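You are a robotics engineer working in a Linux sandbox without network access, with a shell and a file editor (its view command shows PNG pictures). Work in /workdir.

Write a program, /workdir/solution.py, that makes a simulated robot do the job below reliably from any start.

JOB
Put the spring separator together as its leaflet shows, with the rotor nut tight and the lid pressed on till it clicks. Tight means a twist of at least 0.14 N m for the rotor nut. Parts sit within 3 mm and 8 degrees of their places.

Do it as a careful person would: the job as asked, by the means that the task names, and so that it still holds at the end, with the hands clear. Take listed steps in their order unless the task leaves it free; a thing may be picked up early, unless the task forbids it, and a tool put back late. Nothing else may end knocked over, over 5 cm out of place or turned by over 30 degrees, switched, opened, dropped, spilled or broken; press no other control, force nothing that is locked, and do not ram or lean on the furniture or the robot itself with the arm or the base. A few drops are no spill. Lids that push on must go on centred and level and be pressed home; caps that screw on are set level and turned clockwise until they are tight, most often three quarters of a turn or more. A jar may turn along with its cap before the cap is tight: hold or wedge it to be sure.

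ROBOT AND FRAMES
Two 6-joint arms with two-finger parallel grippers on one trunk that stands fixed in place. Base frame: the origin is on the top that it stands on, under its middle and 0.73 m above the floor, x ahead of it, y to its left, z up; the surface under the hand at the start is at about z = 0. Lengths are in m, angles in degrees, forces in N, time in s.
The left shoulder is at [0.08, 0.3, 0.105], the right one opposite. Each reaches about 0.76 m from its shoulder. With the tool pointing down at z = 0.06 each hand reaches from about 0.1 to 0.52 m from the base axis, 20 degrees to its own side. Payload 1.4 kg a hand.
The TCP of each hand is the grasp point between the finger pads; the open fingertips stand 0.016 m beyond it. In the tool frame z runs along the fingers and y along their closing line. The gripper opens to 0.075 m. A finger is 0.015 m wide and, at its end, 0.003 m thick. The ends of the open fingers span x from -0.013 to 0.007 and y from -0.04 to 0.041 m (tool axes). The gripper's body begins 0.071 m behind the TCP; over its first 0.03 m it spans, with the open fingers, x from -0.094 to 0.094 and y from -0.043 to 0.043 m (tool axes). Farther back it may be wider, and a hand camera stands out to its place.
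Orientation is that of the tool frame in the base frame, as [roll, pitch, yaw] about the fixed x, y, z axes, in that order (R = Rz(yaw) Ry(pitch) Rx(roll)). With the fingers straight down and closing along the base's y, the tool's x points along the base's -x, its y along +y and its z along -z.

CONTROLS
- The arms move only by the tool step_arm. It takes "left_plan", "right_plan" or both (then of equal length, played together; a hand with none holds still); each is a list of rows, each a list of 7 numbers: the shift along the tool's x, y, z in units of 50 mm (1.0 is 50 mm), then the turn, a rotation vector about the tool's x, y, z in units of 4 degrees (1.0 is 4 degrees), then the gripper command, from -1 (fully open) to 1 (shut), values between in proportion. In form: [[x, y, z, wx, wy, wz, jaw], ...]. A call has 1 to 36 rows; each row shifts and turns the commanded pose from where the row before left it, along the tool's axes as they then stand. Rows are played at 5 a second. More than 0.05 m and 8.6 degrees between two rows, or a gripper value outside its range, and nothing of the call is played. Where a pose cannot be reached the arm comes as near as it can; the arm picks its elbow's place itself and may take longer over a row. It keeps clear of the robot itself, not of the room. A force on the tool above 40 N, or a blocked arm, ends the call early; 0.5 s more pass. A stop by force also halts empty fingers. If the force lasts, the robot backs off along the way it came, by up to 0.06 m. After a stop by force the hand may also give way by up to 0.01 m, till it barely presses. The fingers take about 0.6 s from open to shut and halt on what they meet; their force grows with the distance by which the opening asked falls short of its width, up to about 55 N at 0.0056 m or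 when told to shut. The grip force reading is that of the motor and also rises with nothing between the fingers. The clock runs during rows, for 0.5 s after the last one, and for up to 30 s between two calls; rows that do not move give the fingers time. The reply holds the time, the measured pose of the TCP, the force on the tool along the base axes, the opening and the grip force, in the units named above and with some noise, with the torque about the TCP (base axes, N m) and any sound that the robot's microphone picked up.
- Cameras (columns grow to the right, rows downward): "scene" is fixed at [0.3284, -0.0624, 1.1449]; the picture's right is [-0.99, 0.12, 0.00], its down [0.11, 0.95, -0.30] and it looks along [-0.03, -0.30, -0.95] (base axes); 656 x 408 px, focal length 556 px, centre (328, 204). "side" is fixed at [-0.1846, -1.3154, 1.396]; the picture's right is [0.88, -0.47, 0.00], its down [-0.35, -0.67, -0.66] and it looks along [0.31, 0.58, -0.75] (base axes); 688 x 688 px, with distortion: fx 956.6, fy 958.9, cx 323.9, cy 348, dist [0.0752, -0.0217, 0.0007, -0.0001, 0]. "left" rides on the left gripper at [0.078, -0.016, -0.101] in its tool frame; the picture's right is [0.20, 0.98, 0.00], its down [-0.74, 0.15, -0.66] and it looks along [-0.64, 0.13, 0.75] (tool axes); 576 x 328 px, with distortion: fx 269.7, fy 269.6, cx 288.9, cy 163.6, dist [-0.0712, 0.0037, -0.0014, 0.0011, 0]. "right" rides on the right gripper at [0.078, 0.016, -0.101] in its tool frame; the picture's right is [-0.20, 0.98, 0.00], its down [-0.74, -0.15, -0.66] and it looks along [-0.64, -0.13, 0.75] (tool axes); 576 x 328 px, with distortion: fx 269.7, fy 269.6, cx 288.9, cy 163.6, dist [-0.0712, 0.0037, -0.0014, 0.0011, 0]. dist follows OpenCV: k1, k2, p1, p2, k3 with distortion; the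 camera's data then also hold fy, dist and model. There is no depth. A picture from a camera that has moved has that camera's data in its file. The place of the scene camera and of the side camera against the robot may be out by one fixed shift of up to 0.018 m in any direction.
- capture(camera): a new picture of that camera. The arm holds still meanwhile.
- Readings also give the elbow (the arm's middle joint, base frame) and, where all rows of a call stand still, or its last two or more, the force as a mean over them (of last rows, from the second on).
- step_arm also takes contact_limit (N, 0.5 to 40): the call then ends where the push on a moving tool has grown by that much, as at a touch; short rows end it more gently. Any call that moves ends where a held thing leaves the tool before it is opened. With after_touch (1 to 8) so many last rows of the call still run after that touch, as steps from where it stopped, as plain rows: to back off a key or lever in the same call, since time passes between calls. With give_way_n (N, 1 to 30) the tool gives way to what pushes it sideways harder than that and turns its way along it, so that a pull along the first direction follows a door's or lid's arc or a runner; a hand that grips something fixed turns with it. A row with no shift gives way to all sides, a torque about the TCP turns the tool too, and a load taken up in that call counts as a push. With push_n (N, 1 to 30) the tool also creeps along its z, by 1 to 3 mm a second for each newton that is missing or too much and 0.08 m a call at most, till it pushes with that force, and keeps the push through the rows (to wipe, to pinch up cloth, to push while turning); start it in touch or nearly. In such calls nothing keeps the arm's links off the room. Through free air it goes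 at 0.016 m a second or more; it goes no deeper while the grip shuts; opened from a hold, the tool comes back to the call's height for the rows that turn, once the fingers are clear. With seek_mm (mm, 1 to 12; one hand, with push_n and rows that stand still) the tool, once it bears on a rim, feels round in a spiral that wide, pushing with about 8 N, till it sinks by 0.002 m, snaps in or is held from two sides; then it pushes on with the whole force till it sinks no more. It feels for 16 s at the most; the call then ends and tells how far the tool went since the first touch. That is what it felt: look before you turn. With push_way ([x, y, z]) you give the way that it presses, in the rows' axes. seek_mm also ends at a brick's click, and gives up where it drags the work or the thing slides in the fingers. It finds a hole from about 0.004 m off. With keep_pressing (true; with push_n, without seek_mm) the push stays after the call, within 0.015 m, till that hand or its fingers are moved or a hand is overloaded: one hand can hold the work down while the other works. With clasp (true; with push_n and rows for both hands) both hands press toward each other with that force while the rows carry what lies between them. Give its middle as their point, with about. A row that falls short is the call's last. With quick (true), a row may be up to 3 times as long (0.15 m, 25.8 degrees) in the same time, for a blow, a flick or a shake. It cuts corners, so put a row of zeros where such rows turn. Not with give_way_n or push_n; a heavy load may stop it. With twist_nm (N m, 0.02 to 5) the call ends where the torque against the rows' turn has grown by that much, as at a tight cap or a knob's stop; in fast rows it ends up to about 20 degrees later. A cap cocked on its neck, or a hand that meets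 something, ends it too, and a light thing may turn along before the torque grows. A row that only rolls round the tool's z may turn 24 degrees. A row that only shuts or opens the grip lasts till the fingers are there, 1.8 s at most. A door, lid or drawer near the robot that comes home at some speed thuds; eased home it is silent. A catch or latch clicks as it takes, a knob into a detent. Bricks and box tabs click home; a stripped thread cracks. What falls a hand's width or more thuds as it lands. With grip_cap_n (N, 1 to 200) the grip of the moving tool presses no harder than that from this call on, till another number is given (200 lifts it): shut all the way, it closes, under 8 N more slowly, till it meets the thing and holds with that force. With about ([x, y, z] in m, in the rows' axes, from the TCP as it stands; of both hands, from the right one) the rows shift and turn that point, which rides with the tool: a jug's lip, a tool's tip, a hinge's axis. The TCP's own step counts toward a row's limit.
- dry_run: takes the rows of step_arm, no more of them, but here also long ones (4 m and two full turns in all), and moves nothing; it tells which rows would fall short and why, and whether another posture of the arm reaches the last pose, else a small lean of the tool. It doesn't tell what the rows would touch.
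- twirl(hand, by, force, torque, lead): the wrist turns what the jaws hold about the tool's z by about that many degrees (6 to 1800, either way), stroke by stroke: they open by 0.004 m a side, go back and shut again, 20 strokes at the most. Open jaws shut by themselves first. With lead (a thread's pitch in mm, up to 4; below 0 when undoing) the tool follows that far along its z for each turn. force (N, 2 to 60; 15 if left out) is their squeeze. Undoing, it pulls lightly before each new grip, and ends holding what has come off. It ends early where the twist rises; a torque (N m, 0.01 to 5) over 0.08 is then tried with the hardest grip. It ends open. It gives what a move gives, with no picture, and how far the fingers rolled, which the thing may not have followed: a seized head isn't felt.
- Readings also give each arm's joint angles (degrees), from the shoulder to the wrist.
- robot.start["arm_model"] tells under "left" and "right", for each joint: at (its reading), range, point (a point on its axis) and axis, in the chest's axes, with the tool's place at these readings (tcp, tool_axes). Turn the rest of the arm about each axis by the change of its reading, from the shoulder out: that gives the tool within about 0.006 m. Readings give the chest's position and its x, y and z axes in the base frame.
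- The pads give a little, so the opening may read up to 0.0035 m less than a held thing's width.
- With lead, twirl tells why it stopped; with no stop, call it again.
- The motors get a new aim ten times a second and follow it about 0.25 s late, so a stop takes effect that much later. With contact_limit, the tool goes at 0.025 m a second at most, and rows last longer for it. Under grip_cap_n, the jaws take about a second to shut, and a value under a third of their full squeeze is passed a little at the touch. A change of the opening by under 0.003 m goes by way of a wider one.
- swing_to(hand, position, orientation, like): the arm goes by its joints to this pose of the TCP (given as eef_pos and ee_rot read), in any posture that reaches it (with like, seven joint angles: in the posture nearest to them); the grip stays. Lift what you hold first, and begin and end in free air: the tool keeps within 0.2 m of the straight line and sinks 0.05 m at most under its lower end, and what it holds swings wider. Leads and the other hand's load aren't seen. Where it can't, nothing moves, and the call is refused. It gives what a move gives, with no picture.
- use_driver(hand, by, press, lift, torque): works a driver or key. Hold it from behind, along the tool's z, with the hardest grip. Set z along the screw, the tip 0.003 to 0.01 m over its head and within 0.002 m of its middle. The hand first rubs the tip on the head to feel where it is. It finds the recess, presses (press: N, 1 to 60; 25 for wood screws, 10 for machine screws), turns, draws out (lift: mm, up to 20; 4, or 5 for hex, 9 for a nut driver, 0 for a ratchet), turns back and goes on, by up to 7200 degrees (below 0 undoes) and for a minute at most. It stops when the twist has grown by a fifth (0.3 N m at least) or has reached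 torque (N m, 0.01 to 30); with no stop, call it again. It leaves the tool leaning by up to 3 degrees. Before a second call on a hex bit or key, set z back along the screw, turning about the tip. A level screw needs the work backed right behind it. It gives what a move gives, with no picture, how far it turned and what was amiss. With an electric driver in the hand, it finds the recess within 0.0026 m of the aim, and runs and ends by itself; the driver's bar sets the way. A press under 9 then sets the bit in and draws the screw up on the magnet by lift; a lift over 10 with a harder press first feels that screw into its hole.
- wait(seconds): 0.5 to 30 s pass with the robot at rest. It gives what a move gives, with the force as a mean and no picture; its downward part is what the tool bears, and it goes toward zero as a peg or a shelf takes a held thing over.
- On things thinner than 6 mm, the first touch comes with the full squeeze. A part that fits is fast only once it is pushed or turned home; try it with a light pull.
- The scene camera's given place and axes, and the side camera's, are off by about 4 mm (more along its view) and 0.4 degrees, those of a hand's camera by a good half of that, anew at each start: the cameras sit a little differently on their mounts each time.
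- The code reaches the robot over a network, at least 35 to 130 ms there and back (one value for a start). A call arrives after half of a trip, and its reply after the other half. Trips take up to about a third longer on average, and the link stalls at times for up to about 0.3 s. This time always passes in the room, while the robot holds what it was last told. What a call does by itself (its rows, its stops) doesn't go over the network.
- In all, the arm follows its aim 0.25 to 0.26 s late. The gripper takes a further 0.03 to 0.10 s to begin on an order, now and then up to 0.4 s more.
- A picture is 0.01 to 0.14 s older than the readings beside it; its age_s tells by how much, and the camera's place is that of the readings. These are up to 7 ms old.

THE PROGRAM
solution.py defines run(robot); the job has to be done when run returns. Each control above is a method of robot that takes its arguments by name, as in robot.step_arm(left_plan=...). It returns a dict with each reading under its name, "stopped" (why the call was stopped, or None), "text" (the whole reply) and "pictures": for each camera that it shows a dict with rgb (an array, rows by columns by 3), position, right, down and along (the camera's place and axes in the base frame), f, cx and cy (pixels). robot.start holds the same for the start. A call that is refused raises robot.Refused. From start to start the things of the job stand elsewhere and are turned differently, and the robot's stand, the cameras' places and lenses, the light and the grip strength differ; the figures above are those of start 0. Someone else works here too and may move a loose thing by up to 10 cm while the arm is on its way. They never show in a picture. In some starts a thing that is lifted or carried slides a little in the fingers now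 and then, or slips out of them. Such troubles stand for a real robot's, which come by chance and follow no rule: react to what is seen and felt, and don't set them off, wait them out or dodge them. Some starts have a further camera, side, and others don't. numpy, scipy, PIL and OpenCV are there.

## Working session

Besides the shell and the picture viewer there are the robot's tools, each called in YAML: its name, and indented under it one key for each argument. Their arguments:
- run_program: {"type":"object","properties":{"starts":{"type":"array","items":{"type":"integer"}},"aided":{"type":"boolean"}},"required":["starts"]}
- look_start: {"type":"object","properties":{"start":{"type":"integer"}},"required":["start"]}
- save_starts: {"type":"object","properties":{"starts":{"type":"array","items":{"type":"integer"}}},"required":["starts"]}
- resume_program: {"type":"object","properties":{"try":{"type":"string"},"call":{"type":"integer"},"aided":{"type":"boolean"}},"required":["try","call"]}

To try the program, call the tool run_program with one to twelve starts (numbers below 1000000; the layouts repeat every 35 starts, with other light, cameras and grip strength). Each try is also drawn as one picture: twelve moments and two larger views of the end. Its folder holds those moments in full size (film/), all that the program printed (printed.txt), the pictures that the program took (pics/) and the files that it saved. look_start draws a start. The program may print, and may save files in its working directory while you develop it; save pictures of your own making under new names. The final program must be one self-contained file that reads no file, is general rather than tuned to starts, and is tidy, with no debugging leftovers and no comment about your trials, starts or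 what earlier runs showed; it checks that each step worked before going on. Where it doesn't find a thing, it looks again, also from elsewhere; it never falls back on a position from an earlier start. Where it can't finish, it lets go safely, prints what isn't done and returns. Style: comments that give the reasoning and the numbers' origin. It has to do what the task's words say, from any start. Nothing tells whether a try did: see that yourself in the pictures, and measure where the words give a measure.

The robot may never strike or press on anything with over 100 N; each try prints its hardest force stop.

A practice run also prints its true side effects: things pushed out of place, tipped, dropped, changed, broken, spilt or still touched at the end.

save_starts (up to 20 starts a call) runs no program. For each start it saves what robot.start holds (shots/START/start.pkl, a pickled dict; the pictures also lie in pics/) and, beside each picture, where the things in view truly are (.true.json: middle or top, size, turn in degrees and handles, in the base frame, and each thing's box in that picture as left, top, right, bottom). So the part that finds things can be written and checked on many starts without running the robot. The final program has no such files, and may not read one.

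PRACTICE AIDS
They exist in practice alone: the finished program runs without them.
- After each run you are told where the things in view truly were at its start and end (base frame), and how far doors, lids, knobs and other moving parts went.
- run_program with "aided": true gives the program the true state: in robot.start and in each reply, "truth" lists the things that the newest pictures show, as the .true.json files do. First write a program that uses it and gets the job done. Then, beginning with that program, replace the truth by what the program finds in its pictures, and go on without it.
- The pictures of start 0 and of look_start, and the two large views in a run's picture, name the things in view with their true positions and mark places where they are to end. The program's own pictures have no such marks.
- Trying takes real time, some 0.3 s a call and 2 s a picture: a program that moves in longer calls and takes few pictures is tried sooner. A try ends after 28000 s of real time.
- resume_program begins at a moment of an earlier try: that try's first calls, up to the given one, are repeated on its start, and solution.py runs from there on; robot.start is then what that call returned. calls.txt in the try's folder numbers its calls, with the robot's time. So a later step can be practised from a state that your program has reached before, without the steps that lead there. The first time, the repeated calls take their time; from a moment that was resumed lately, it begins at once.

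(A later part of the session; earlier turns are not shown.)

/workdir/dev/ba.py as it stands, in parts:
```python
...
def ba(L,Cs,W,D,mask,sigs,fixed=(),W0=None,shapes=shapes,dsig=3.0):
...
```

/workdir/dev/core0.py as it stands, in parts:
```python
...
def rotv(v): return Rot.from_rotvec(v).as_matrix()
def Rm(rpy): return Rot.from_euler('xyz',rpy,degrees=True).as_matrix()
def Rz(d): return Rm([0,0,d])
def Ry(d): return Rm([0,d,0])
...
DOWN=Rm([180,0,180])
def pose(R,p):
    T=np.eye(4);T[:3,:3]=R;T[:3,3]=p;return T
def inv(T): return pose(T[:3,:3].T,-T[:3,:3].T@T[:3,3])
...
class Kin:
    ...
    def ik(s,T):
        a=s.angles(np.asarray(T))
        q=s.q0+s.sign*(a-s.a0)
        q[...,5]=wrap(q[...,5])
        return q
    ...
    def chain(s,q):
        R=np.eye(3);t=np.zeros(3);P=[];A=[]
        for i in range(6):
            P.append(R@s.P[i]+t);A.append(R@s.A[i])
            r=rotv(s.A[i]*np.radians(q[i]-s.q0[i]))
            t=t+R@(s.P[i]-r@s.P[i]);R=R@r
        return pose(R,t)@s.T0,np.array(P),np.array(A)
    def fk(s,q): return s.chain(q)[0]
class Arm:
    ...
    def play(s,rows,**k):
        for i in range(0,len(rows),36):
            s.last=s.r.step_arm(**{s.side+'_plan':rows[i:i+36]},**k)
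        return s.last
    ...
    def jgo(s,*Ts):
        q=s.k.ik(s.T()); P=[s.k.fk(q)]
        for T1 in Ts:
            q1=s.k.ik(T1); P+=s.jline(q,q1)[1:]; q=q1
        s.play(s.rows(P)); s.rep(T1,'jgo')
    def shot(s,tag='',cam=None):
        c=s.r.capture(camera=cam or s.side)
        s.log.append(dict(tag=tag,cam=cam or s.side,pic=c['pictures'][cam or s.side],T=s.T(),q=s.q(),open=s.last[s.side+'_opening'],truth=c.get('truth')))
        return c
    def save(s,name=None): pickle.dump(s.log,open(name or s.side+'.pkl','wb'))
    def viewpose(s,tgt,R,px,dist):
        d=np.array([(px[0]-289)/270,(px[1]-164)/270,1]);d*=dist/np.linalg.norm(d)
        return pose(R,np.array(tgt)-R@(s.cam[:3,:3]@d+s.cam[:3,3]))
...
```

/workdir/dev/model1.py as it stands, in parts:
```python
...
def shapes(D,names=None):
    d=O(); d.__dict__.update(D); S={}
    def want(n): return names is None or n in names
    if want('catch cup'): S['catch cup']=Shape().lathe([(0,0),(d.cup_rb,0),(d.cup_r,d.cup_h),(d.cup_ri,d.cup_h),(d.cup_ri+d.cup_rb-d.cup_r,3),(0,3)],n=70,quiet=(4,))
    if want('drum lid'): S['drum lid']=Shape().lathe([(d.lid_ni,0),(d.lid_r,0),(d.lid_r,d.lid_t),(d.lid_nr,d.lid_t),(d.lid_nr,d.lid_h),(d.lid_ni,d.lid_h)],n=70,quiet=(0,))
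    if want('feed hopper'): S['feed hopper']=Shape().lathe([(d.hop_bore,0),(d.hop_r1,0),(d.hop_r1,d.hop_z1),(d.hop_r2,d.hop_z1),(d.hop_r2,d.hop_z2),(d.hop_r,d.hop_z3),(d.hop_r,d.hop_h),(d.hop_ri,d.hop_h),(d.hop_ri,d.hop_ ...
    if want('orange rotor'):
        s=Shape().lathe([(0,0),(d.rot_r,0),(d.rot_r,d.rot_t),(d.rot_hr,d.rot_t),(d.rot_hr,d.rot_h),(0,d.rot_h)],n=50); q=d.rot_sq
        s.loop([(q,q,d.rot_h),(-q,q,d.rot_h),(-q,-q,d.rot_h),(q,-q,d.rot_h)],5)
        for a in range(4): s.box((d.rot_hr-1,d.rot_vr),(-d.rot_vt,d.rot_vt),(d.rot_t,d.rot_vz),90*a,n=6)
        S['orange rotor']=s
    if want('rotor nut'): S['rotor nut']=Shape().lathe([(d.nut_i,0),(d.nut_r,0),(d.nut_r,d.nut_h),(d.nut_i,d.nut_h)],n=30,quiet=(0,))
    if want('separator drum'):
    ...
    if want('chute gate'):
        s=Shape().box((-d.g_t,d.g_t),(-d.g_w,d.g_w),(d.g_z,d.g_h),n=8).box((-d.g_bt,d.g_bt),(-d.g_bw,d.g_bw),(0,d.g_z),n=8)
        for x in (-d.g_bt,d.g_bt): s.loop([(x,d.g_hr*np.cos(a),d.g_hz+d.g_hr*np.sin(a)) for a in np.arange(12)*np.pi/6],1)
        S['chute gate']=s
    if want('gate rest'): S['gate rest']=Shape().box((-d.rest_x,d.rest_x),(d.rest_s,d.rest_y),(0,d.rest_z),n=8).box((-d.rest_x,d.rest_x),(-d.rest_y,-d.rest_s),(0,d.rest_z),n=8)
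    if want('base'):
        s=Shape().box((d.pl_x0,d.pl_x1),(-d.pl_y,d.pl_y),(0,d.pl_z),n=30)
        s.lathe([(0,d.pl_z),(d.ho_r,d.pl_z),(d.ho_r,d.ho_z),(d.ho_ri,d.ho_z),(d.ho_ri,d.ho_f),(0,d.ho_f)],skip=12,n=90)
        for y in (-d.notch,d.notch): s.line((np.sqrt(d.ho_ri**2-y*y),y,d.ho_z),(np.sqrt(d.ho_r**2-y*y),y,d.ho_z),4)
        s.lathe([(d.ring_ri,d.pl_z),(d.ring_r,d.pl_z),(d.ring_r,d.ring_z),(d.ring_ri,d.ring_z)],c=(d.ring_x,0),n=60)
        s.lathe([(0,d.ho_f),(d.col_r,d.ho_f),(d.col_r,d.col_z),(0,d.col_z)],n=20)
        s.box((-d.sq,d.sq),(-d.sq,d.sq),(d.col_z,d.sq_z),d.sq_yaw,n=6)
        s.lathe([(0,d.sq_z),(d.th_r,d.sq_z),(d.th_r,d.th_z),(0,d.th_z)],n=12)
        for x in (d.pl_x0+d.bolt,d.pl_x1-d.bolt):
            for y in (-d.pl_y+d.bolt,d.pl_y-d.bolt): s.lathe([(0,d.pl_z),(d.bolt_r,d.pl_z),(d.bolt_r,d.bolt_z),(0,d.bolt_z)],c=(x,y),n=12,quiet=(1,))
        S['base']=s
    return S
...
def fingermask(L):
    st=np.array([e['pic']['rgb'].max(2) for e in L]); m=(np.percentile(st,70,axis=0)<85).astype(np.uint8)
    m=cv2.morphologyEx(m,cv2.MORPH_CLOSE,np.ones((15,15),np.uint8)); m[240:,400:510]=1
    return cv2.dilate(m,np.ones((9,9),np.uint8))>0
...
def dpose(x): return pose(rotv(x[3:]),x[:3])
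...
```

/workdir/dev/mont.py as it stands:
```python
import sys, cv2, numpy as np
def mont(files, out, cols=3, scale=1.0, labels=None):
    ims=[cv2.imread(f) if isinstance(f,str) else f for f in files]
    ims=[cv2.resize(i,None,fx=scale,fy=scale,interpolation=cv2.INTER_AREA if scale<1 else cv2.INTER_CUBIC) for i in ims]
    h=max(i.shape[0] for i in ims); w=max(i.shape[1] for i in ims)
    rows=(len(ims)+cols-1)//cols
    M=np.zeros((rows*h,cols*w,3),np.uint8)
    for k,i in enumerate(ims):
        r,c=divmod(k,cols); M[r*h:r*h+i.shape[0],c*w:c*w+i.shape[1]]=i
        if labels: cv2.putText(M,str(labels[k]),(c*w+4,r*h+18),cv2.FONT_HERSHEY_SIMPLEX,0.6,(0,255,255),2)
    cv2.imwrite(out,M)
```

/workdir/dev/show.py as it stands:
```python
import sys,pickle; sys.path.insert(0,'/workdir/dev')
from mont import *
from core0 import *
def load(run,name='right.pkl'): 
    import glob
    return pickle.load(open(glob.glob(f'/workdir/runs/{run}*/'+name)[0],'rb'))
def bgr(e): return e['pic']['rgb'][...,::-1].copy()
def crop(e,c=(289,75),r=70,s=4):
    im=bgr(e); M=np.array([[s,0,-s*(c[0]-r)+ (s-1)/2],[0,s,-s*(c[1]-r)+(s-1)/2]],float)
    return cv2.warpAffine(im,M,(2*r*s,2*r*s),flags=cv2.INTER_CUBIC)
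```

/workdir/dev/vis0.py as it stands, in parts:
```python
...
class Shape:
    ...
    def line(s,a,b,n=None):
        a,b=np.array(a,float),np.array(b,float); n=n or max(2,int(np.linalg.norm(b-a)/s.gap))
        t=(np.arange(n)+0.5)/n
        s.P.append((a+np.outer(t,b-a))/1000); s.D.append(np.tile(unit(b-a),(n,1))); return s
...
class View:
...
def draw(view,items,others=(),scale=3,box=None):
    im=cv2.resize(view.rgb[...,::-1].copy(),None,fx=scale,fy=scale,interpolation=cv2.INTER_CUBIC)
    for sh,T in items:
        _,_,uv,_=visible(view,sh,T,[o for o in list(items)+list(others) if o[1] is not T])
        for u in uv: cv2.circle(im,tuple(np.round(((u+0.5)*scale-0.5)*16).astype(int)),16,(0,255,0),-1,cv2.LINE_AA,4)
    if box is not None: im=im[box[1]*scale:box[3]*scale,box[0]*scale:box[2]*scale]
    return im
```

View /workdir/dev/m.png

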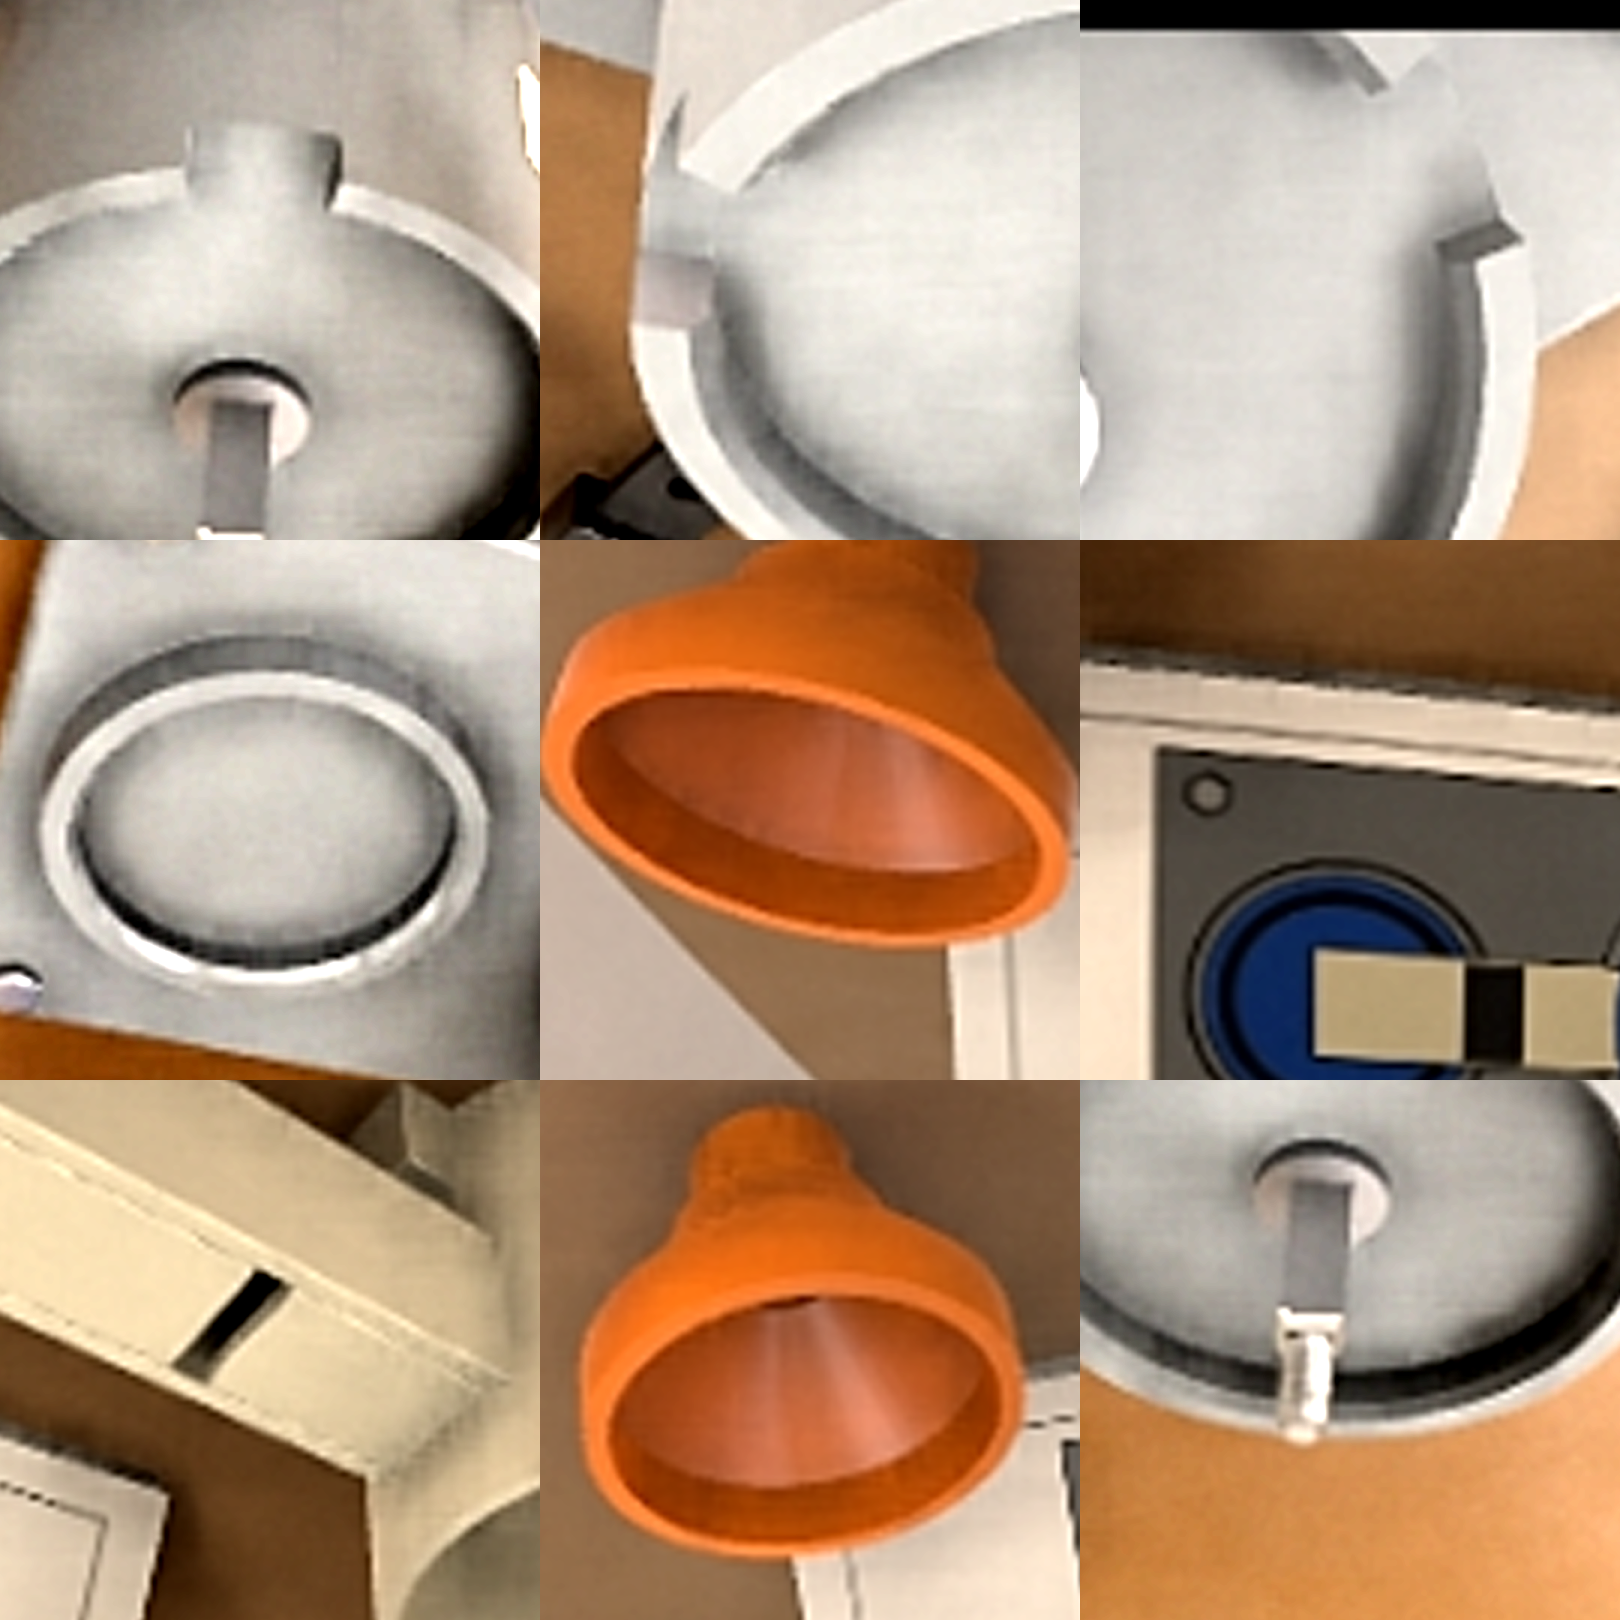

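```bash
cd /workdir; python3 - <<'EOF'
import re
s=open('dev/model1.py').read()
s=s.replace("[(d.lid_ni,0),(d.lid_r,0),(d.lid_r,d.lid_t),(d.lid_nr,d.lid_t),(d.lid_nr,d.lid_h),(d.lid_ni,d.lid_h)],n=70,quiet=(0,)","[(d.lid_ni,0),(d.lid_pr,0),(d.lid_pr,d.lid_pz),(d.lid_r,d.lid_pz),(d.lid_r,d.lid_t),(d.lid_nr,d.lid_t),(d.lid_nr,d.lid_h),(d.lid_nc,d.lid_h),(d.lid_ni,d.lid_hc)],n=70,quiet=(0,2,7)")
s=s.replace("[(d.ring_ri,d.pl_z),(d.ring_r,d.pl_z),(d.ring_r,d.ring_z),(d.ring_ri,d.ring_z)],c=(d.ring_x,0),n=60","[(d.ring_ri,d.pl_z),(d.ring_r,d.pl_z),(d.ring_r,d.ring_z),(d.ring_rc,d.ring_z),(d.ring_ri,d.ring_zc)],c=(d.ring_x,0),n=60,quiet=(3,)")
s=s.replace("for y in (-d.notch,d.notch): s.line((np.sqrt(d.ho_ri**2-y*y),y,d.ho_z),(np.sqrt(d.ho_r**2-y*y),y,d.ho_z),4)","for y in (-d.notch,d.notch): s.line((np.sqrt(d.ho_ri**2-y*y),y,d.ho_z),(np.sqrt(d.ho_r**2-(y*d.notch_k/8)**2),y*d.notch_k/8,d.ho_z),4)")
open('dev/model1.py','w').write(s)
EOF
python3 - <<'EOF'
import sys; sys.path.insert(0,'dev')
from ba import *
L=load('005'); mask=fingermask(L)
Cs,W,D=pickle.load(open('dev/ba5.pkl','rb'))
D.update(lid_pr=36,lid_pz=7,lid_t=11,lid_nc=12.5,lid_hc=25,lid_h=27,ring_rc=27.5,ring_zc=10,ring_z=11.5,ho_z=78,ho_ri=41,dr_ri=37,notch=7.5,notch_k=8,g_t=6,rot_vz=14)
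ba(L,Cs,W,D,mask,(2,2,1.5,1.5,1.2,1.2,1,1,1,1),fixed=('cup_h','dr_h','lid_nc','ring_rc'))
pickle.dump((Cs,W,D),open('dev/ba5b.pkl','wb'))
S=shapes(D); print(W['base'])
ims=[draw(View(L[i]['pic']),[(S[n],inv(Cs[i])@W[n]) for n in W],scale=4,box=(189,0,389,150)) for i in (2,37,49,19,33,52)]
mont(ims,'dev/m.png',2,1)
EOF
```

```text
2 63223 0.2508018761873245
2 63239 0.22867512702941895
1.5 63211 0.22849300503730774
1.5 63211 0.21355819702148438
1.2 63192 0.2117304652929306
1.2 63188 0.20725131034851074
1 63200 0.20778386294841766
1 63193 0.19558580219745636
1 63199 0.18692176043987274
1 63195 0.1864580512046814
cup_r=27.53(0.02) cup_rb=24.59(0.04) cup_ri=24.35(0.02) lid_r=42.06(0.03) lid_t=10.88(0.08) lid_nr=15.99(0.02) lid_ni=11.33(0.03) lid_h=26.93(0.08) hop_r=28.03(0.03) hop_ri=24.89(0.03) hop_h=45.92(0.07) hop_z3=35.86(0.13) hop_z2=18.58(0.28) hop_r2=14.83(0.11) hop_z1=14.53(0.19) hop_r1=10.16(0.07) hop_bore=7.61(0.05) hop_zi=18.92(0.14) hop_zi3=35.96(0.10) rot_r=32.03(0.03) rot_t=3.80(0.08) rot_hr=9.91(0.03) rot_h=25.62(0.08) rot_sq=4.36(0.05) rot_vz=12.52(0.08) rot_vr=30.84(0.04) rot_vt=1.36(0.03) nut_r=11.79(0.04) nut_h=13.48(0.09) nut_i=3.09(0.04) dr_r=39.99(0.03) dr_ri=37.56(0.04) ch_x=104.07(0.07) ch_y=11.94(0.03) ch_z0=26.04(0.08) ch_z1=47.51(0.06) sl_x=68.02(0.09) sl_w=2.19(0.07) sl_y=9.07(0.06) key_x=47.14(0.14) key_y=6.65(0.12) key_z=14.13(0.23) g_w=10.64(0.04) g_t=5.17(0.07) g_z=21.39(0.07) g_h=36.95(0.08) g_bw=8.25(0.05) g_bt=1.46(0.06) g_hz=6.31(0.11) g_hr=3.29(0.07) rest_x=19.78(0.03) rest_y=17.85(0.04) rest_z=13.70(0.08) rest_s=1.75(0.05) pl_x0=-54.27(0.05) pl_x1=134.26(0.06) pl_y=51.56(0.03) pl_z=5.32(0.06) ho_r=47.01(0.02) ho_ri=42.67(0.02) ho_z=78.01(0.04) ho_f=68.54(0.06) notch=8.07(0.11) ring_x=98.09(0.04) ring_r=30.51(0.02) ring_ri=26.02(0.03) ring_z=11.89(0.07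) col_r=8.87(0.03) col_z=72.94(0.07) sq=4.02(0.02) sq_z=95.04(0.07) th_r=2.92(0.02) th_z=108.68(0.10) sq_yaw=0.24(0.44) bolt=8.88(0.03) bolt_r=3.50(0.03) bolt_z=8.48(0.10) lid_pr=34.97(0.22) lid_pz=7.24(0.13) lid_hc=25.36(0.09) ring_zc=9.99(0.07) notch_k=8.82(0.20)
[[-5.85646164e-04  9.99999829e-01  0.00000000e+00  2.97920587e-01]
 [-9.99999829e-01 -5.85646164e-04  0.00000000e+00 -3.21241652e-02]
 [ 0.00000000e+00  0.00000000e+00  1.00000000e+00  0.00000000e+00]
 [ 0.00000000e+00  0.00000000e+00  0.00000000e+00  1.00000000e+00]]
```

View /workdir/dev/m.png

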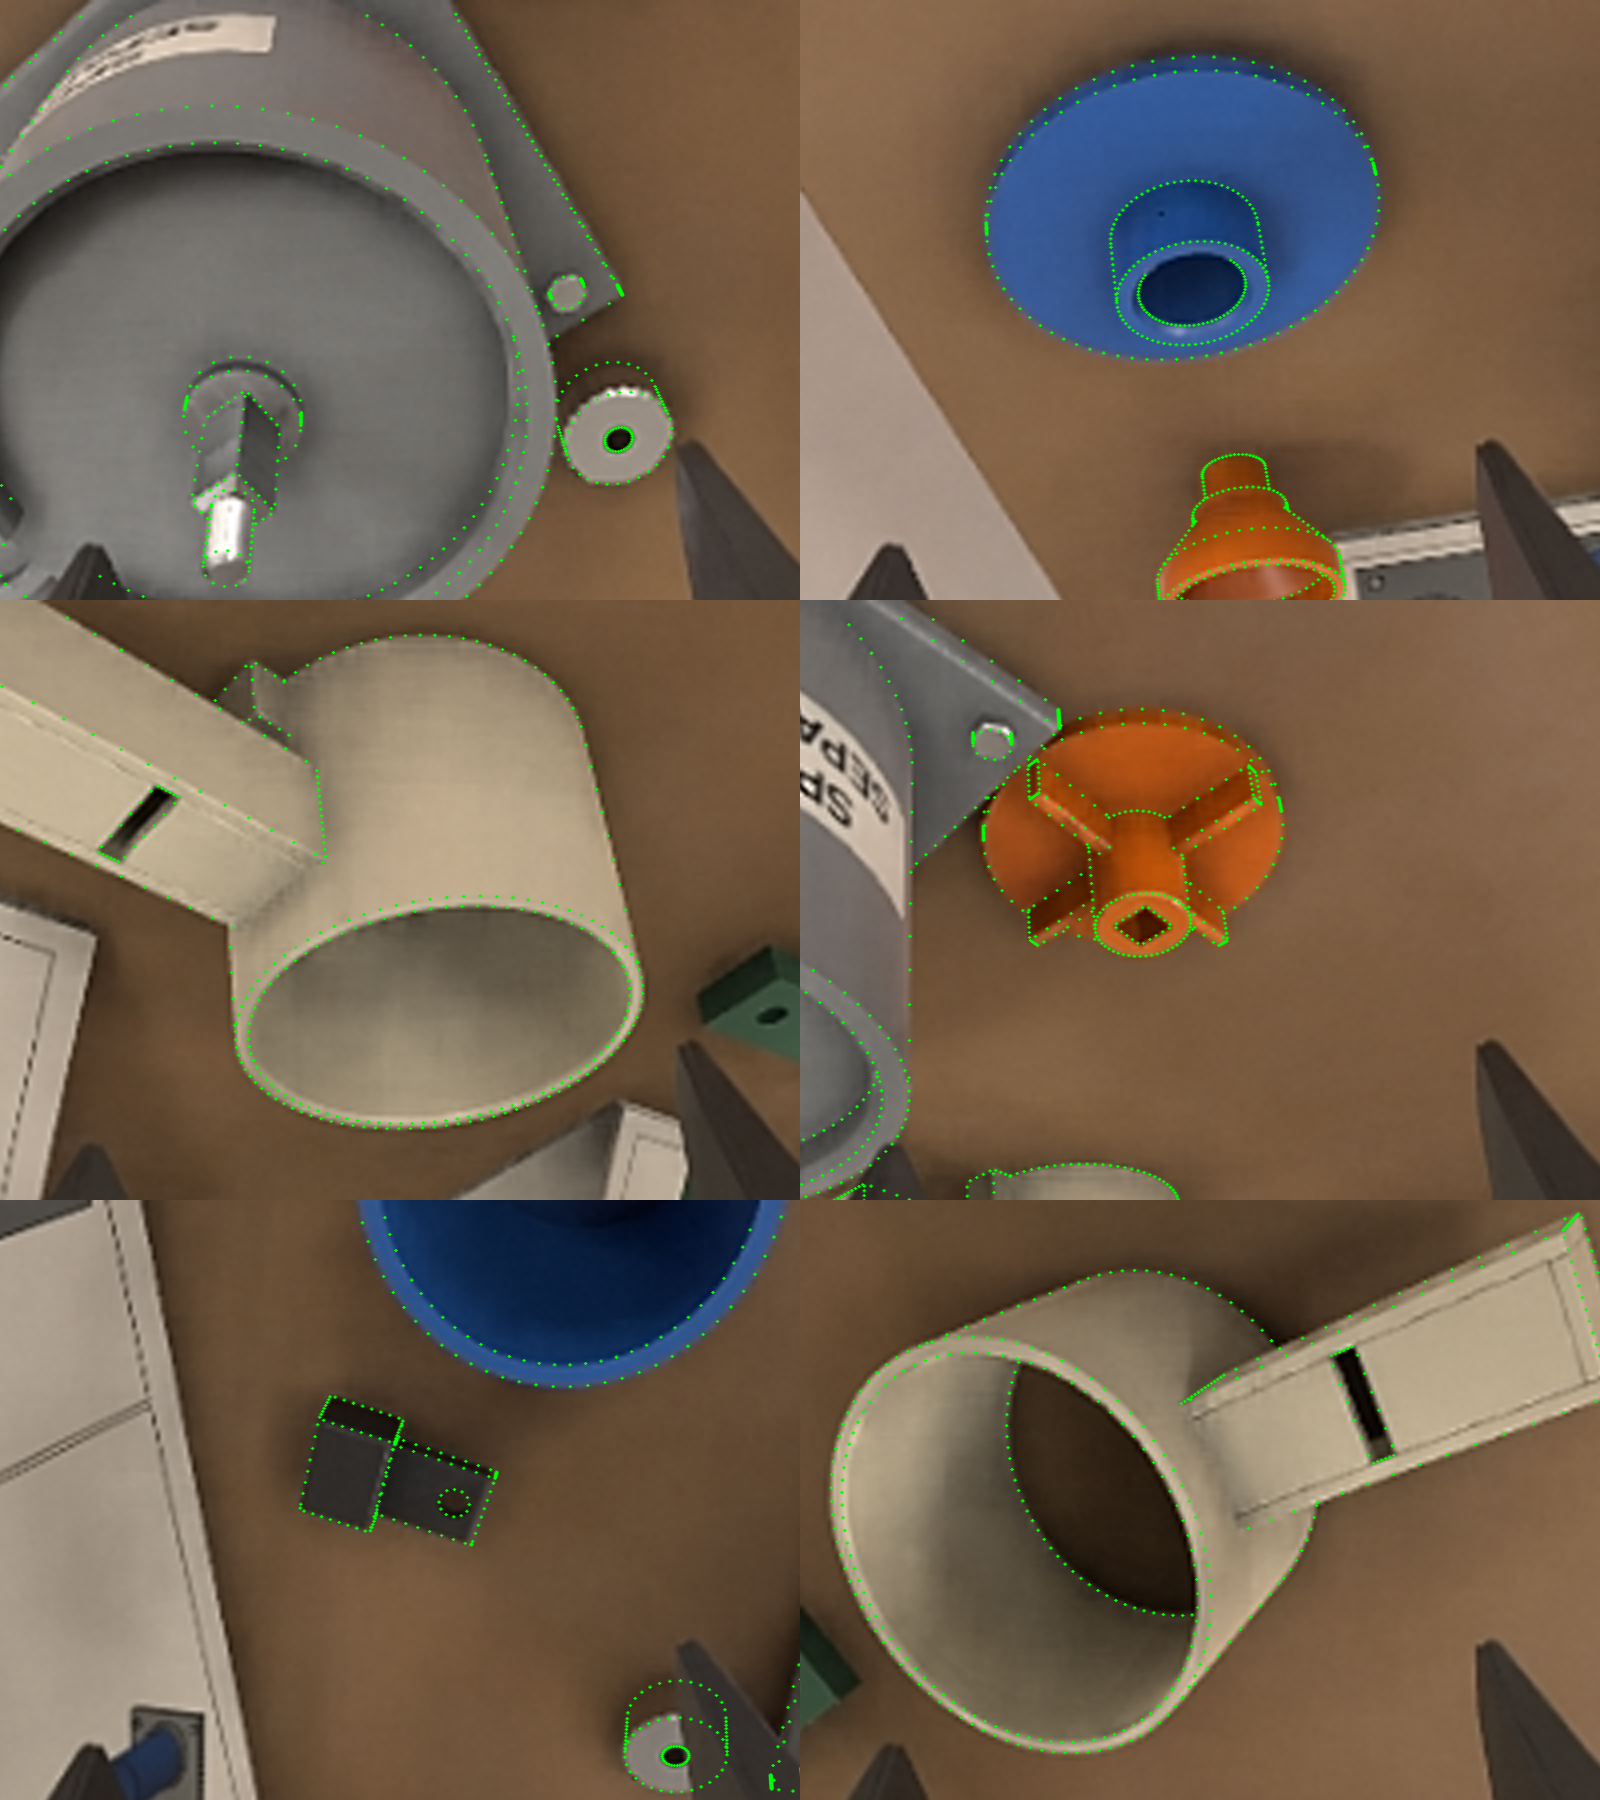

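```bash
cd /workdir; cat > dev/kerr.py <<'EOF'
import sys; sys.path.insert(0,'/workdir/dev')
from ba import *
from scipy.optimize import least_squares
L=load('005'); Cs,W,D=pickle.load(open('dev/ba5b.pkl','rb'))
st=pickle.load(open('shots/5/start.pkl','rb')); k=Kin(st,'right')
cam=inv(pose(Rm(st['right_ee_rot']),st['right_eef_pos']))@View(st['pictures']['right']).T
Q=np.array([k.ik(View(e['pic']).T@inv(cam)) for e in L])
print(np.abs(Q-np.array([e['q'] for e in L])).max(0))
def tau(q):
    T,P,A=k.chain(q); out=np.zeros(6)
    ms=[(1,(P[1]+P[2])/2,1.2),(2,(P[2]+P[3])/2,1.0),(3,(P[3]+P[4])/2,0.45),(4,(P[4]+P[5])/2,0.4),(5,(T@[-0.04,0,-0.1,1])[:3],0.7)]
    for j in range(6):
        for l,c,m in ms:
            if l>=j: out[j]+=A[j]@np.cross(c-P[j],[0,0,-9.81*m])
    return out
Tau=np.array([tau(q) for q in Q]); dirn=np.sign(np.diff(np.vstack([Q[:1],Q]),axis=0))
def res(x,use):
    o=[]
    for q,t,dr,C in zip(Q,Tau,dirn,Cs):
        qq=q+x[:6]+use[0]*x[12:18]*t+use[1]*x[18:24]*dr+use[2]*x[24:30]*np.sign(t)
        T=pose(rotv(np.r_[x[33:35],0]*use[3]/100),x[30:33]/1000*use[3])@k.fk(qq)@cam@dpose(np.r_[x[6:9]/1000,np.radians(x[9:12])])@inv(cam); Tt=C@inv(cam)
        o.append(np.r_[(Tt[:3,3]-T[:3,3])*1000,np.degrees(Rot.from_matrix(Tt[:3,:3]@T[:3,:3].T).as_rotvec())*3])
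    return np.r_[np.array(o).ravel(),x*0.02]
np.set_printoptions(linewidth=200,suppress=True,precision=2)
for use in ((0,0,0,0),(1,0,0,0),(1,1,0,0),(1,1,1,0),(1,1,1,1)):
    r=least_squares(res,np.zeros(35),args=(use,),loss='soft_l1'); e=r.fun[:-35].reshape(-1,6)/[1,1,1,3,3,3]
    print(use,'rms',1.48*np.median(np.abs(e),0)); print('  off',r.x[:6],'cam',r.x[6:12],'comp',r.x[12:18],'\n  dir',r.x[18:24],'sgn',r.x[24:30],r.x[30:])
camx=cam@dpose(np.r_[r.x[6:9]/1000,np.radians(r.x[9:12])])
for i,(q,t,C) in enumerate(zip(Q,Tau,Cs)):
    if i%2==0: print(i,q,k.ik(C@inv(camx))-q,t)
EOF
python3 dev/kerr.py
```

```text
[0.57061231 0.43864561 0.69852022 0.53483232 0.30599442 0.51888341]
(0, 0, 0, 0) rms [1.74 3.82 3.73 0.34 0.31 0.17]
  off [ 1.41 -2.16  3.43 -3.85  0.96  4.1 ] cam [ 1.83  2.55 -4.33 -0.18 -0.12  0.02] comp [0. 0. 0. 0. 0. 0.] 
  dir [0. 0. 0. 0. 0. 0.] sgn [0. 0. 0. 0. 0. 0.] [0. 0. 0. 0. 0.]
(1, 0, 0, 0) rms [1.23 3.81 1.09 0.35 0.49 0.18]
  off [ 1.37 -4.13  4.72 -3.07  0.87  4.15] cam [ 1.85 -0.53 -0.85 -0.07 -0.12 -0.06] comp [ 0.    0.21 -0.39  0.87  2.5  24.85] 
  dir [0. 0. 0. 0. 0. 0.] sgn [0. 0. 0. 0. 0. 0.] [0. 0. 0. 0. 0.]
(1, 1, 0, 0) rms [1.38 3.62 1.1  0.32 0.46 0.1 ]
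  off [ 1.4  -4.08  5.1  -3.35  0.88  4.22] cam [ 1.88  0.26 -1.92 -0.14 -0.13 -0.04] comp [ 0.    0.22 -0.42  0.86 -1.44  3.31] 
  dir [ 0.08 -0.08 -0.07  0.03  0.05 -0.21] sgn [0. 0. 0. 0. 0. 0.] [0. 0. 0. 0. 0.]
(1, 1, 1, 0) rms [1.32 3.57 1.11 0.32 0.46 0.11]
  off [ 1.4  -2.02  2.54 -1.63  0.88  4.23] cam [ 1.86  0.23 -1.92 -0.14 -0.13 -0.05] comp [-0.    0.22 -0.43  0.86 -1.71  8.18] 
  dir [ 0.08 -0.08 -0.07  0.03  0.05 -0.21] sgn [-0.   -2.05  2.57 -1.71  0.   -0.03] [0. 0. 0. 0. 0.]
(1, 1, 1, 1) rms [0.24 0.23 0.2  0.05 0.06 0.09]
  off [ 0.43  0.08 -0.04 -1.43  0.49  3.5 ] cam [ 1.63 -0.68 -0.74 -0.08  0.05 -0.18] comp [-0.    0.04  0.    0.41  1.6   6.63] 
  dir [-0.08 -0.01 -0.   -0.01 -0.01 -0.06] sgn [ 0.    0.08 -0.04 -1.4   0.02 -0.03] [-10.81  -3.46   1.27   0.12  -1.12]
0 [49.02 23.01 77.36 70.45 90.79 -1.56] [ 1.81 -2.32  2.84 -3.09  1.36  4.48] [ 0.    8.62  5.44  0.37 -0.01  0.  ]
2 [41.89 27.12 72.41 80.09 90.05 62.23] [ 1.53 -2.8   3.57 -3.64  1.03  4.42] [ 0.    8.94  5.22  0.16  0.02 -0.  ]
4 [ 41.14  19.34  83.94  77.1   90.05 101.44] [ 1.66 -2.64  2.92 -3.12  1.02  4.54] [0.   7.93 5.23 0.16 0.03 0.  ]
6 [39.91 16.79 87.3  75.81 90.03  0.39] [ 1.61 -2.56  2.74 -2.99  0.97  4.49] [ 0.    7.57  5.21  0.14 -0.    0.  ]
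8 [33.72 12.24 92.88 75.07 90.34 64.44] [ 1.39 -2.74  2.68 -2.91  0.92  4.29] [0.   6.95 5.22 0.15 0.02 0.  ]
10 [ 32.79   7.87  97.69  74.68  89.98 103.31] [ 1.38 -2.79  2.48 -2.65  0.89  4.29] [0.   6.35 5.24 0.17 0.03 0.  ]
12 [26.95 20.89 80.02 69.02 90.03  0.03] [ 1.07 -3.03  3.52 -3.38  0.84  3.91] [ 0.    8.37  5.46  0.39 -0.   -0.  ]
14 [20.89 29.18 69.84 80.88 90.24 64.09] [ 0.72 -3.25  4.17 -3.9   0.71  3.61] [0.   9.19 5.21 0.16 0.02 0.  ]
16 [ 20.01  23.41  78.88  78.38  89.73 102.69] [ 0.72 -3.09  3.67 -3.52  0.74  3.62] [0.   8.47 5.22 0.15 0.03 0.  ]
18 [60.88 24.31 75.24 70.06 89.94 -0.05] [ 1.91 -1.93  2.52 -3.08  1.37  4.86] [ 0.    8.82  5.46  0.4   0.   -0.  ]
20 [56.17 35.73 59.75 84.54 90.13 65.18] [ 1.83 -2.46  3.66 -3.85  1.21  4.76] [0.   9.94 5.17 0.15 0.02 0.  ]
22 [ 55.57  29.1   70.38  80.71  90.19 104.31] [ 1.98 -2.35  3.16 -3.52  1.16  4.82] [0.   9.19 5.23 0.17 0.02 0.  ]
24 [44.81 32.42 64.05 73.44 90.05 -0.1 ] [ 1.56 -2.94  4.18 -3.92  1.12  4.35] [ 0.    9.8   5.43  0.4  -0.    0.  ]
26 [39.71 26.96 73.23 69.81 89.31 65.51] [ 1.47 -2.89  3.7  -3.59  1.21  4.26] [ 0.    9.17  5.47  0.41  0.03 -0.  ]
28 [ 39.14  22.2   80.56  67.46  89.12 104.62] [ 1.35 -2.79  3.33 -3.36  1.07  4.28] [ 0.    8.58  5.49  0.42  0.03 -0.  ]
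30 [33.29 35.34 58.85 76.01 90.15  0.19] [ 1.24 -3.43  5.04 -4.35  1.    4.05] [ 0.   10.11  5.39  0.39 -0.    0.  ]
32 [28.61 29.67 68.94 71.09 89.6  65.66] [ 0.92 -3.15  4.19 -3.76  0.82  3.81] [ 0.    9.51  5.47  0.42  0.03 -0.  ]
34 [ 28.01  24.88  77.63  67.77  89.4  104.83] [ 0.99 -3.03  3.71 -3.48  0.93  3.89] [ 0.    8.92  5.49  0.42  0.03 -0.  ]
36 [  6.49   4.45 102.47  72.91  90.26   0.28] [ 0.07 -2.9   2.34 -2.52  0.47  2.93] [ 0.    5.84  5.21  0.14 -0.    0.  ]
38 [ -1.63  -0.78 107.66  72.94  90.06  62.52] [-0.48 -2.91  2.09 -2.31  0.37  2.4 ] [ 0.    5.11  5.22  0.16  0.02 -0.  ]
40 [ -3.01  -5.25 111.99  73.31  90.   100.54] [-0.66 -2.85  1.8  -2.02  0.24  2.19] [0.   4.49 5.23 0.17 0.03 0.  ]
42 [ 4.07 32.67 64.21 82.88 90.14 -0.26] [ 0.04 -3.27  4.39 -4.02  0.44  3.04] [ 0.    9.58  5.18  0.14 -0.    0.  ]
44 [-1.75 25.53 75.16 79.1  90.15 64.07] [-0.18 -3.01  3.65 -3.64  0.3   2.63] [ 0.    8.74  5.22  0.16  0.02 -0.  ]
46 [ -2.67  20.04  83.43  76.84  89.85 103.41] [-0.18 -2.94  3.26 -3.42  0.37  2.6 ] [0.   8.03 5.24 0.16 0.03 0.  ]
48 [51.88 35.86 61.31 52.84 90.04 -0.09] [ 1.63 -2.2   3.15 -2.98  1.67  4.45] [ 0.   10.68  5.9   0.86 -0.   -0.  ]
50 [46.74 51.6  33.9  74.61 88.54 65.32] [ 1.36 -5.61 10.03 -7.02  1.36  4.14] [ 0.   11.86  5.47  0.65  0.04 -0.01]
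52 [  56.1    39.48   56.49   64.05   91.43 -105.15] [ 1.45 -2.85  4.62 -4.25  1.25  4.44] [ 0.   10.88  5.69  0.67 -0.04  0.01]
54 [ 58.47 -38.86 132.6   61.25  90.     1.11] [ 4.58 -2.26  0.05 -0.47  2.71  7.09] [ 0.    0.63  5.75  0.75  0.   -0.  ]
56 [ 64.03  -5.74 111.34  74.16  89.71 -62.81] [ 3.06 -1.69  1.06 -2.1   1.1   6.27] [ 0.    4.41  5.23  0.16 -0.02  0.  ]
58 [  64.45  -10.98  115.95   74.74   89.94 -101.92] [-1.32 -3.16  2.3  -2.13 -2.54 -5.85] [ 0.    3.7   5.25  0.18 -0.03  0.  ]
```

```bash
cd /workdir; cat dev/core0.py > solution.py; cat >> solution.py <<'EOF'
def run(robot):
    a=Arm(robot,'right'); b=Arm(robot,'left')
    a.jgo(pose(Rz(40)@Ry(-30)@DOWN,[0.30,-0.10,0.17]))
    for j in (-1,-0.5,0,0.5,1,-1):
        a.jaw=j; a.play([[0,0,0,0,0,0,j]]*6); print(j,a.last['right_opening'],a.last['right_gripper_force']); a.shot('open')
    for j in (-1,0,1,-1):
        b.jaw=j; b.play([[0,0,0,0,0,0,j]]*6); print(j,b.last['left_opening']); b.shot('open')
    b.last=a.last
    tgt=np.array([0.25,-0.06,0.25])
    Rb=Rz(-70)@Ry(-45)@DOWN
    Tb=b.viewpose(tgt,Rb,(289,110),0.33); print(b.k.ik(Tb))
    b.jgo(pose(Ry(-30)@DOWN,[0.35,0.3,0.25]),Tb)
    for yaw in (-110,-70,-20,20,70,110):
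        T=pose(Rz(50)@Ry(-5)@Rz(yaw)@DOWN,[0.25,-0.06,0.17]); print(a.k.ik(T))
        a.last=b.last; a.jgo(T); a.play([[0,0,0,0,0,0,-1]]*3); b.last=a.last; b.shot('yaw %d'%yaw); b.log[-1]['Tr']=a.T()
        b.shot('side',cam='side'); b.log[-1]['Tr']=a.T()
    a.save(); b.save()
EOF
```

```text
(no output)
```

run_program:
  starts: [12]
  aided: true

```text
start 12: the program ran to its end; ended at 48 s after 46 calls; force stops 0; side effects: none; picture: runs/006_start12/film.png
truly, at the start (base frame, m): catch cup middle [0.382, -0.061, 0.028], turned -72.0 degrees; orange rotor middle [0.261, 0.117, 0.013], turned -173.0 degrees; separator drum middle [0.409, 0.072, 0.031], turned -93.0 degrees; chute gate middle [0.12, -0.099, 0.006], turned -176.0 degrees; feed hopper middle [0.043, -0.139, 0.023], turned -88.0 degrees; rotor nut middle [0.261, 0.035, 0.007], turned 46.0 degrees; drum lid middle [0.148, 0.006, 0.014], turned -120.0 degrees; thumb nut middle [0.333, 0.333, 0.007], turned 90.0 degrees; press bridge middle [0.413, 0.368, 0.006], turned -86.0 degrees; thumb nut middle [0.323, 0.403, 0.007], turned 90.0 degrees; palm knob middle [0.233, 0.378, 0.015], turned 90.0 degrees; spring separator leaflet middle [0.579, -0.069, 0.133], turned -91.0 degrees; hand press leaflet middle [0.582, 0.538, 0.133], turned -90.0 degrees; gate rest middle [0.188, -0.102, 0.007], turned 0.0 degrees; brass die middle [0.193, 0.523, 0.008], turned -84.0 degrees; return spring middle [0.308, 0.688, 0.025], turned 90.0 degrees
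truly, at the end (base frame, m): catch cup middle [0.382, -0.061, 0.028], turned -72.0 degrees; orange rotor middle [0.261, 0.117, 0.013], turned -173.0 degrees; separator drum middle [0.409, 0.072, 0.031], turned -93.0 degrees; chute gate middle [0.12, -0.099, 0.006], turned -176.0 degrees; feed hopper middle [0.043, -0.139, 0.023], turned -88.0 degrees; rotor nut middle [0.261, 0.035, 0.007], turned 46.0 degrees; drum lid middle [0.148, 0.006, 0.014], turned -120.0 degrees; gate rest middle [0.188, -0.102, 0.007], turned 0.0 degrees; spring separator leaflet middle [0.579, -0.069, 0.133], turned -91.0 degrees; palm knob middle [0.233, 0.378, 0.015], turned 90.0 degrees; thumb nut middle [0.333, 0.333, 0.007], turned 90.0 degrees
jgo [ 0.3  -0.1   0.17] err mm [ 0.1  0.  -1.4] deg [ 0.   0.3 -0.3] None [2.6, 0.5, 1.5] [ 3.970e+01 -8.400e+00  1.047e+02  5.390e+01  8.980e+01  1.000e-01] []
-1 0.0749 0.0
-0.5 0.0559 0.1
0 0.0379 0.2
0.5 0.019 0.1
1 0.0 45.7
-1 0.0749 0.1
-1 0.0749
0 0.0379
1 0.0
-1 0.0744
[ 52.73407025 -25.06239701  82.53273082  78.84602208  77.88623921
 -12.39145743]
jgo [0.1704 0.1125 0.3243] err mm [1.  1.  1.1] deg [0.  0.2 0.1] None [2.5, 0.4, 2.7] [ 52.  -24.8  82.   79.3  77.4 -12.7] []
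[ 43.25968451   0.60678814  94.24482661  80.18491163  89.41464372
 103.28756813]
jgo [ 0.25 -0.06  0.17] err mm [ 1.   0.  -0.6] deg [ 0.  -0.1 -0.2] None [-0.5, -1.4, -2.7] [ 43.2   0.6  94.4  79.9  89.5 103.4] []
[43.91312738  7.27264225 86.49097893 81.26656274 89.47124047 63.9385863 ]
jgo [ 0.25 -0.06  0.17] err mm [ 1.1 -0.1  1.4] deg [ 0.2 -0.2 -0.1] None [-1.5, -1.6, -2.7] [43.8  7.3 86.1 81.4 89.5 63.9] []
[48.90719805 12.97428444 79.19382164 82.83490217 89.90551626 18.91382528]
jgo [ 0.25 -0.06  0.17] err mm [-1.2 -1.7 -0.4] deg [ 0.2  0.2 -0.3] None [1.5, 1.2, 0.9] [48.7 12.4 80.  82.6 89.6 19. ] []
[ 54.0919375   13.16509287  78.95642117  82.89323604  90.35709046
 -15.92111133]
jgo [ 0.25 -0.06  0.17] err mm [ 0.8  1.9 -0.4] deg [-0.1  0.   0.1] None [-1.4, -3.2, -1.8] [ 54.2  13.6  78.5  83.   90.4 -15.9] []
[ 59.29363088   7.81426933  85.8723277   81.38074226  90.8072322
 -60.73865165]
jgo [ 0.25 -0.06  0.17] err mm [1.3 1.9 0.2] deg [-0.3  0.1 -0.1] None [1.8, 2.1, 0.6] [ 59.3   8.6  85.   81.8  90.9 -60.6] []
[ 60.28487712   1.18960327  93.65068558  80.24167992  90.89237653
 -99.75096053]
jgo [ 0.25 -0.06  0.17] err mm [-1.5 -1.8  0.1] deg [ 0.1 -0.  -0. ] None [1.1, 2.6, 1.9] [ 60.3   0.6  94.2  80.2  90.9 -99.7] []
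```

```bash
cd /workdir; python3 - <<'EOF'
import sys; sys.path.insert(0,'dev')
from show import *
L=load('006','left.pkl'); R=load('006')
g=lambda im:(255*(im/255.)**0.6).astype(np.uint8)
mont([g(bgr(e)) for e in L if e['tag'].startswith('yaw')],'dev/m.png',2,1.6)
mont([g(bgr(e)) for e in R[:5]]+[g(bgr(L[0]))],'dev/m2.png',2,1.6)
EOF
```

```text
(no output)
```

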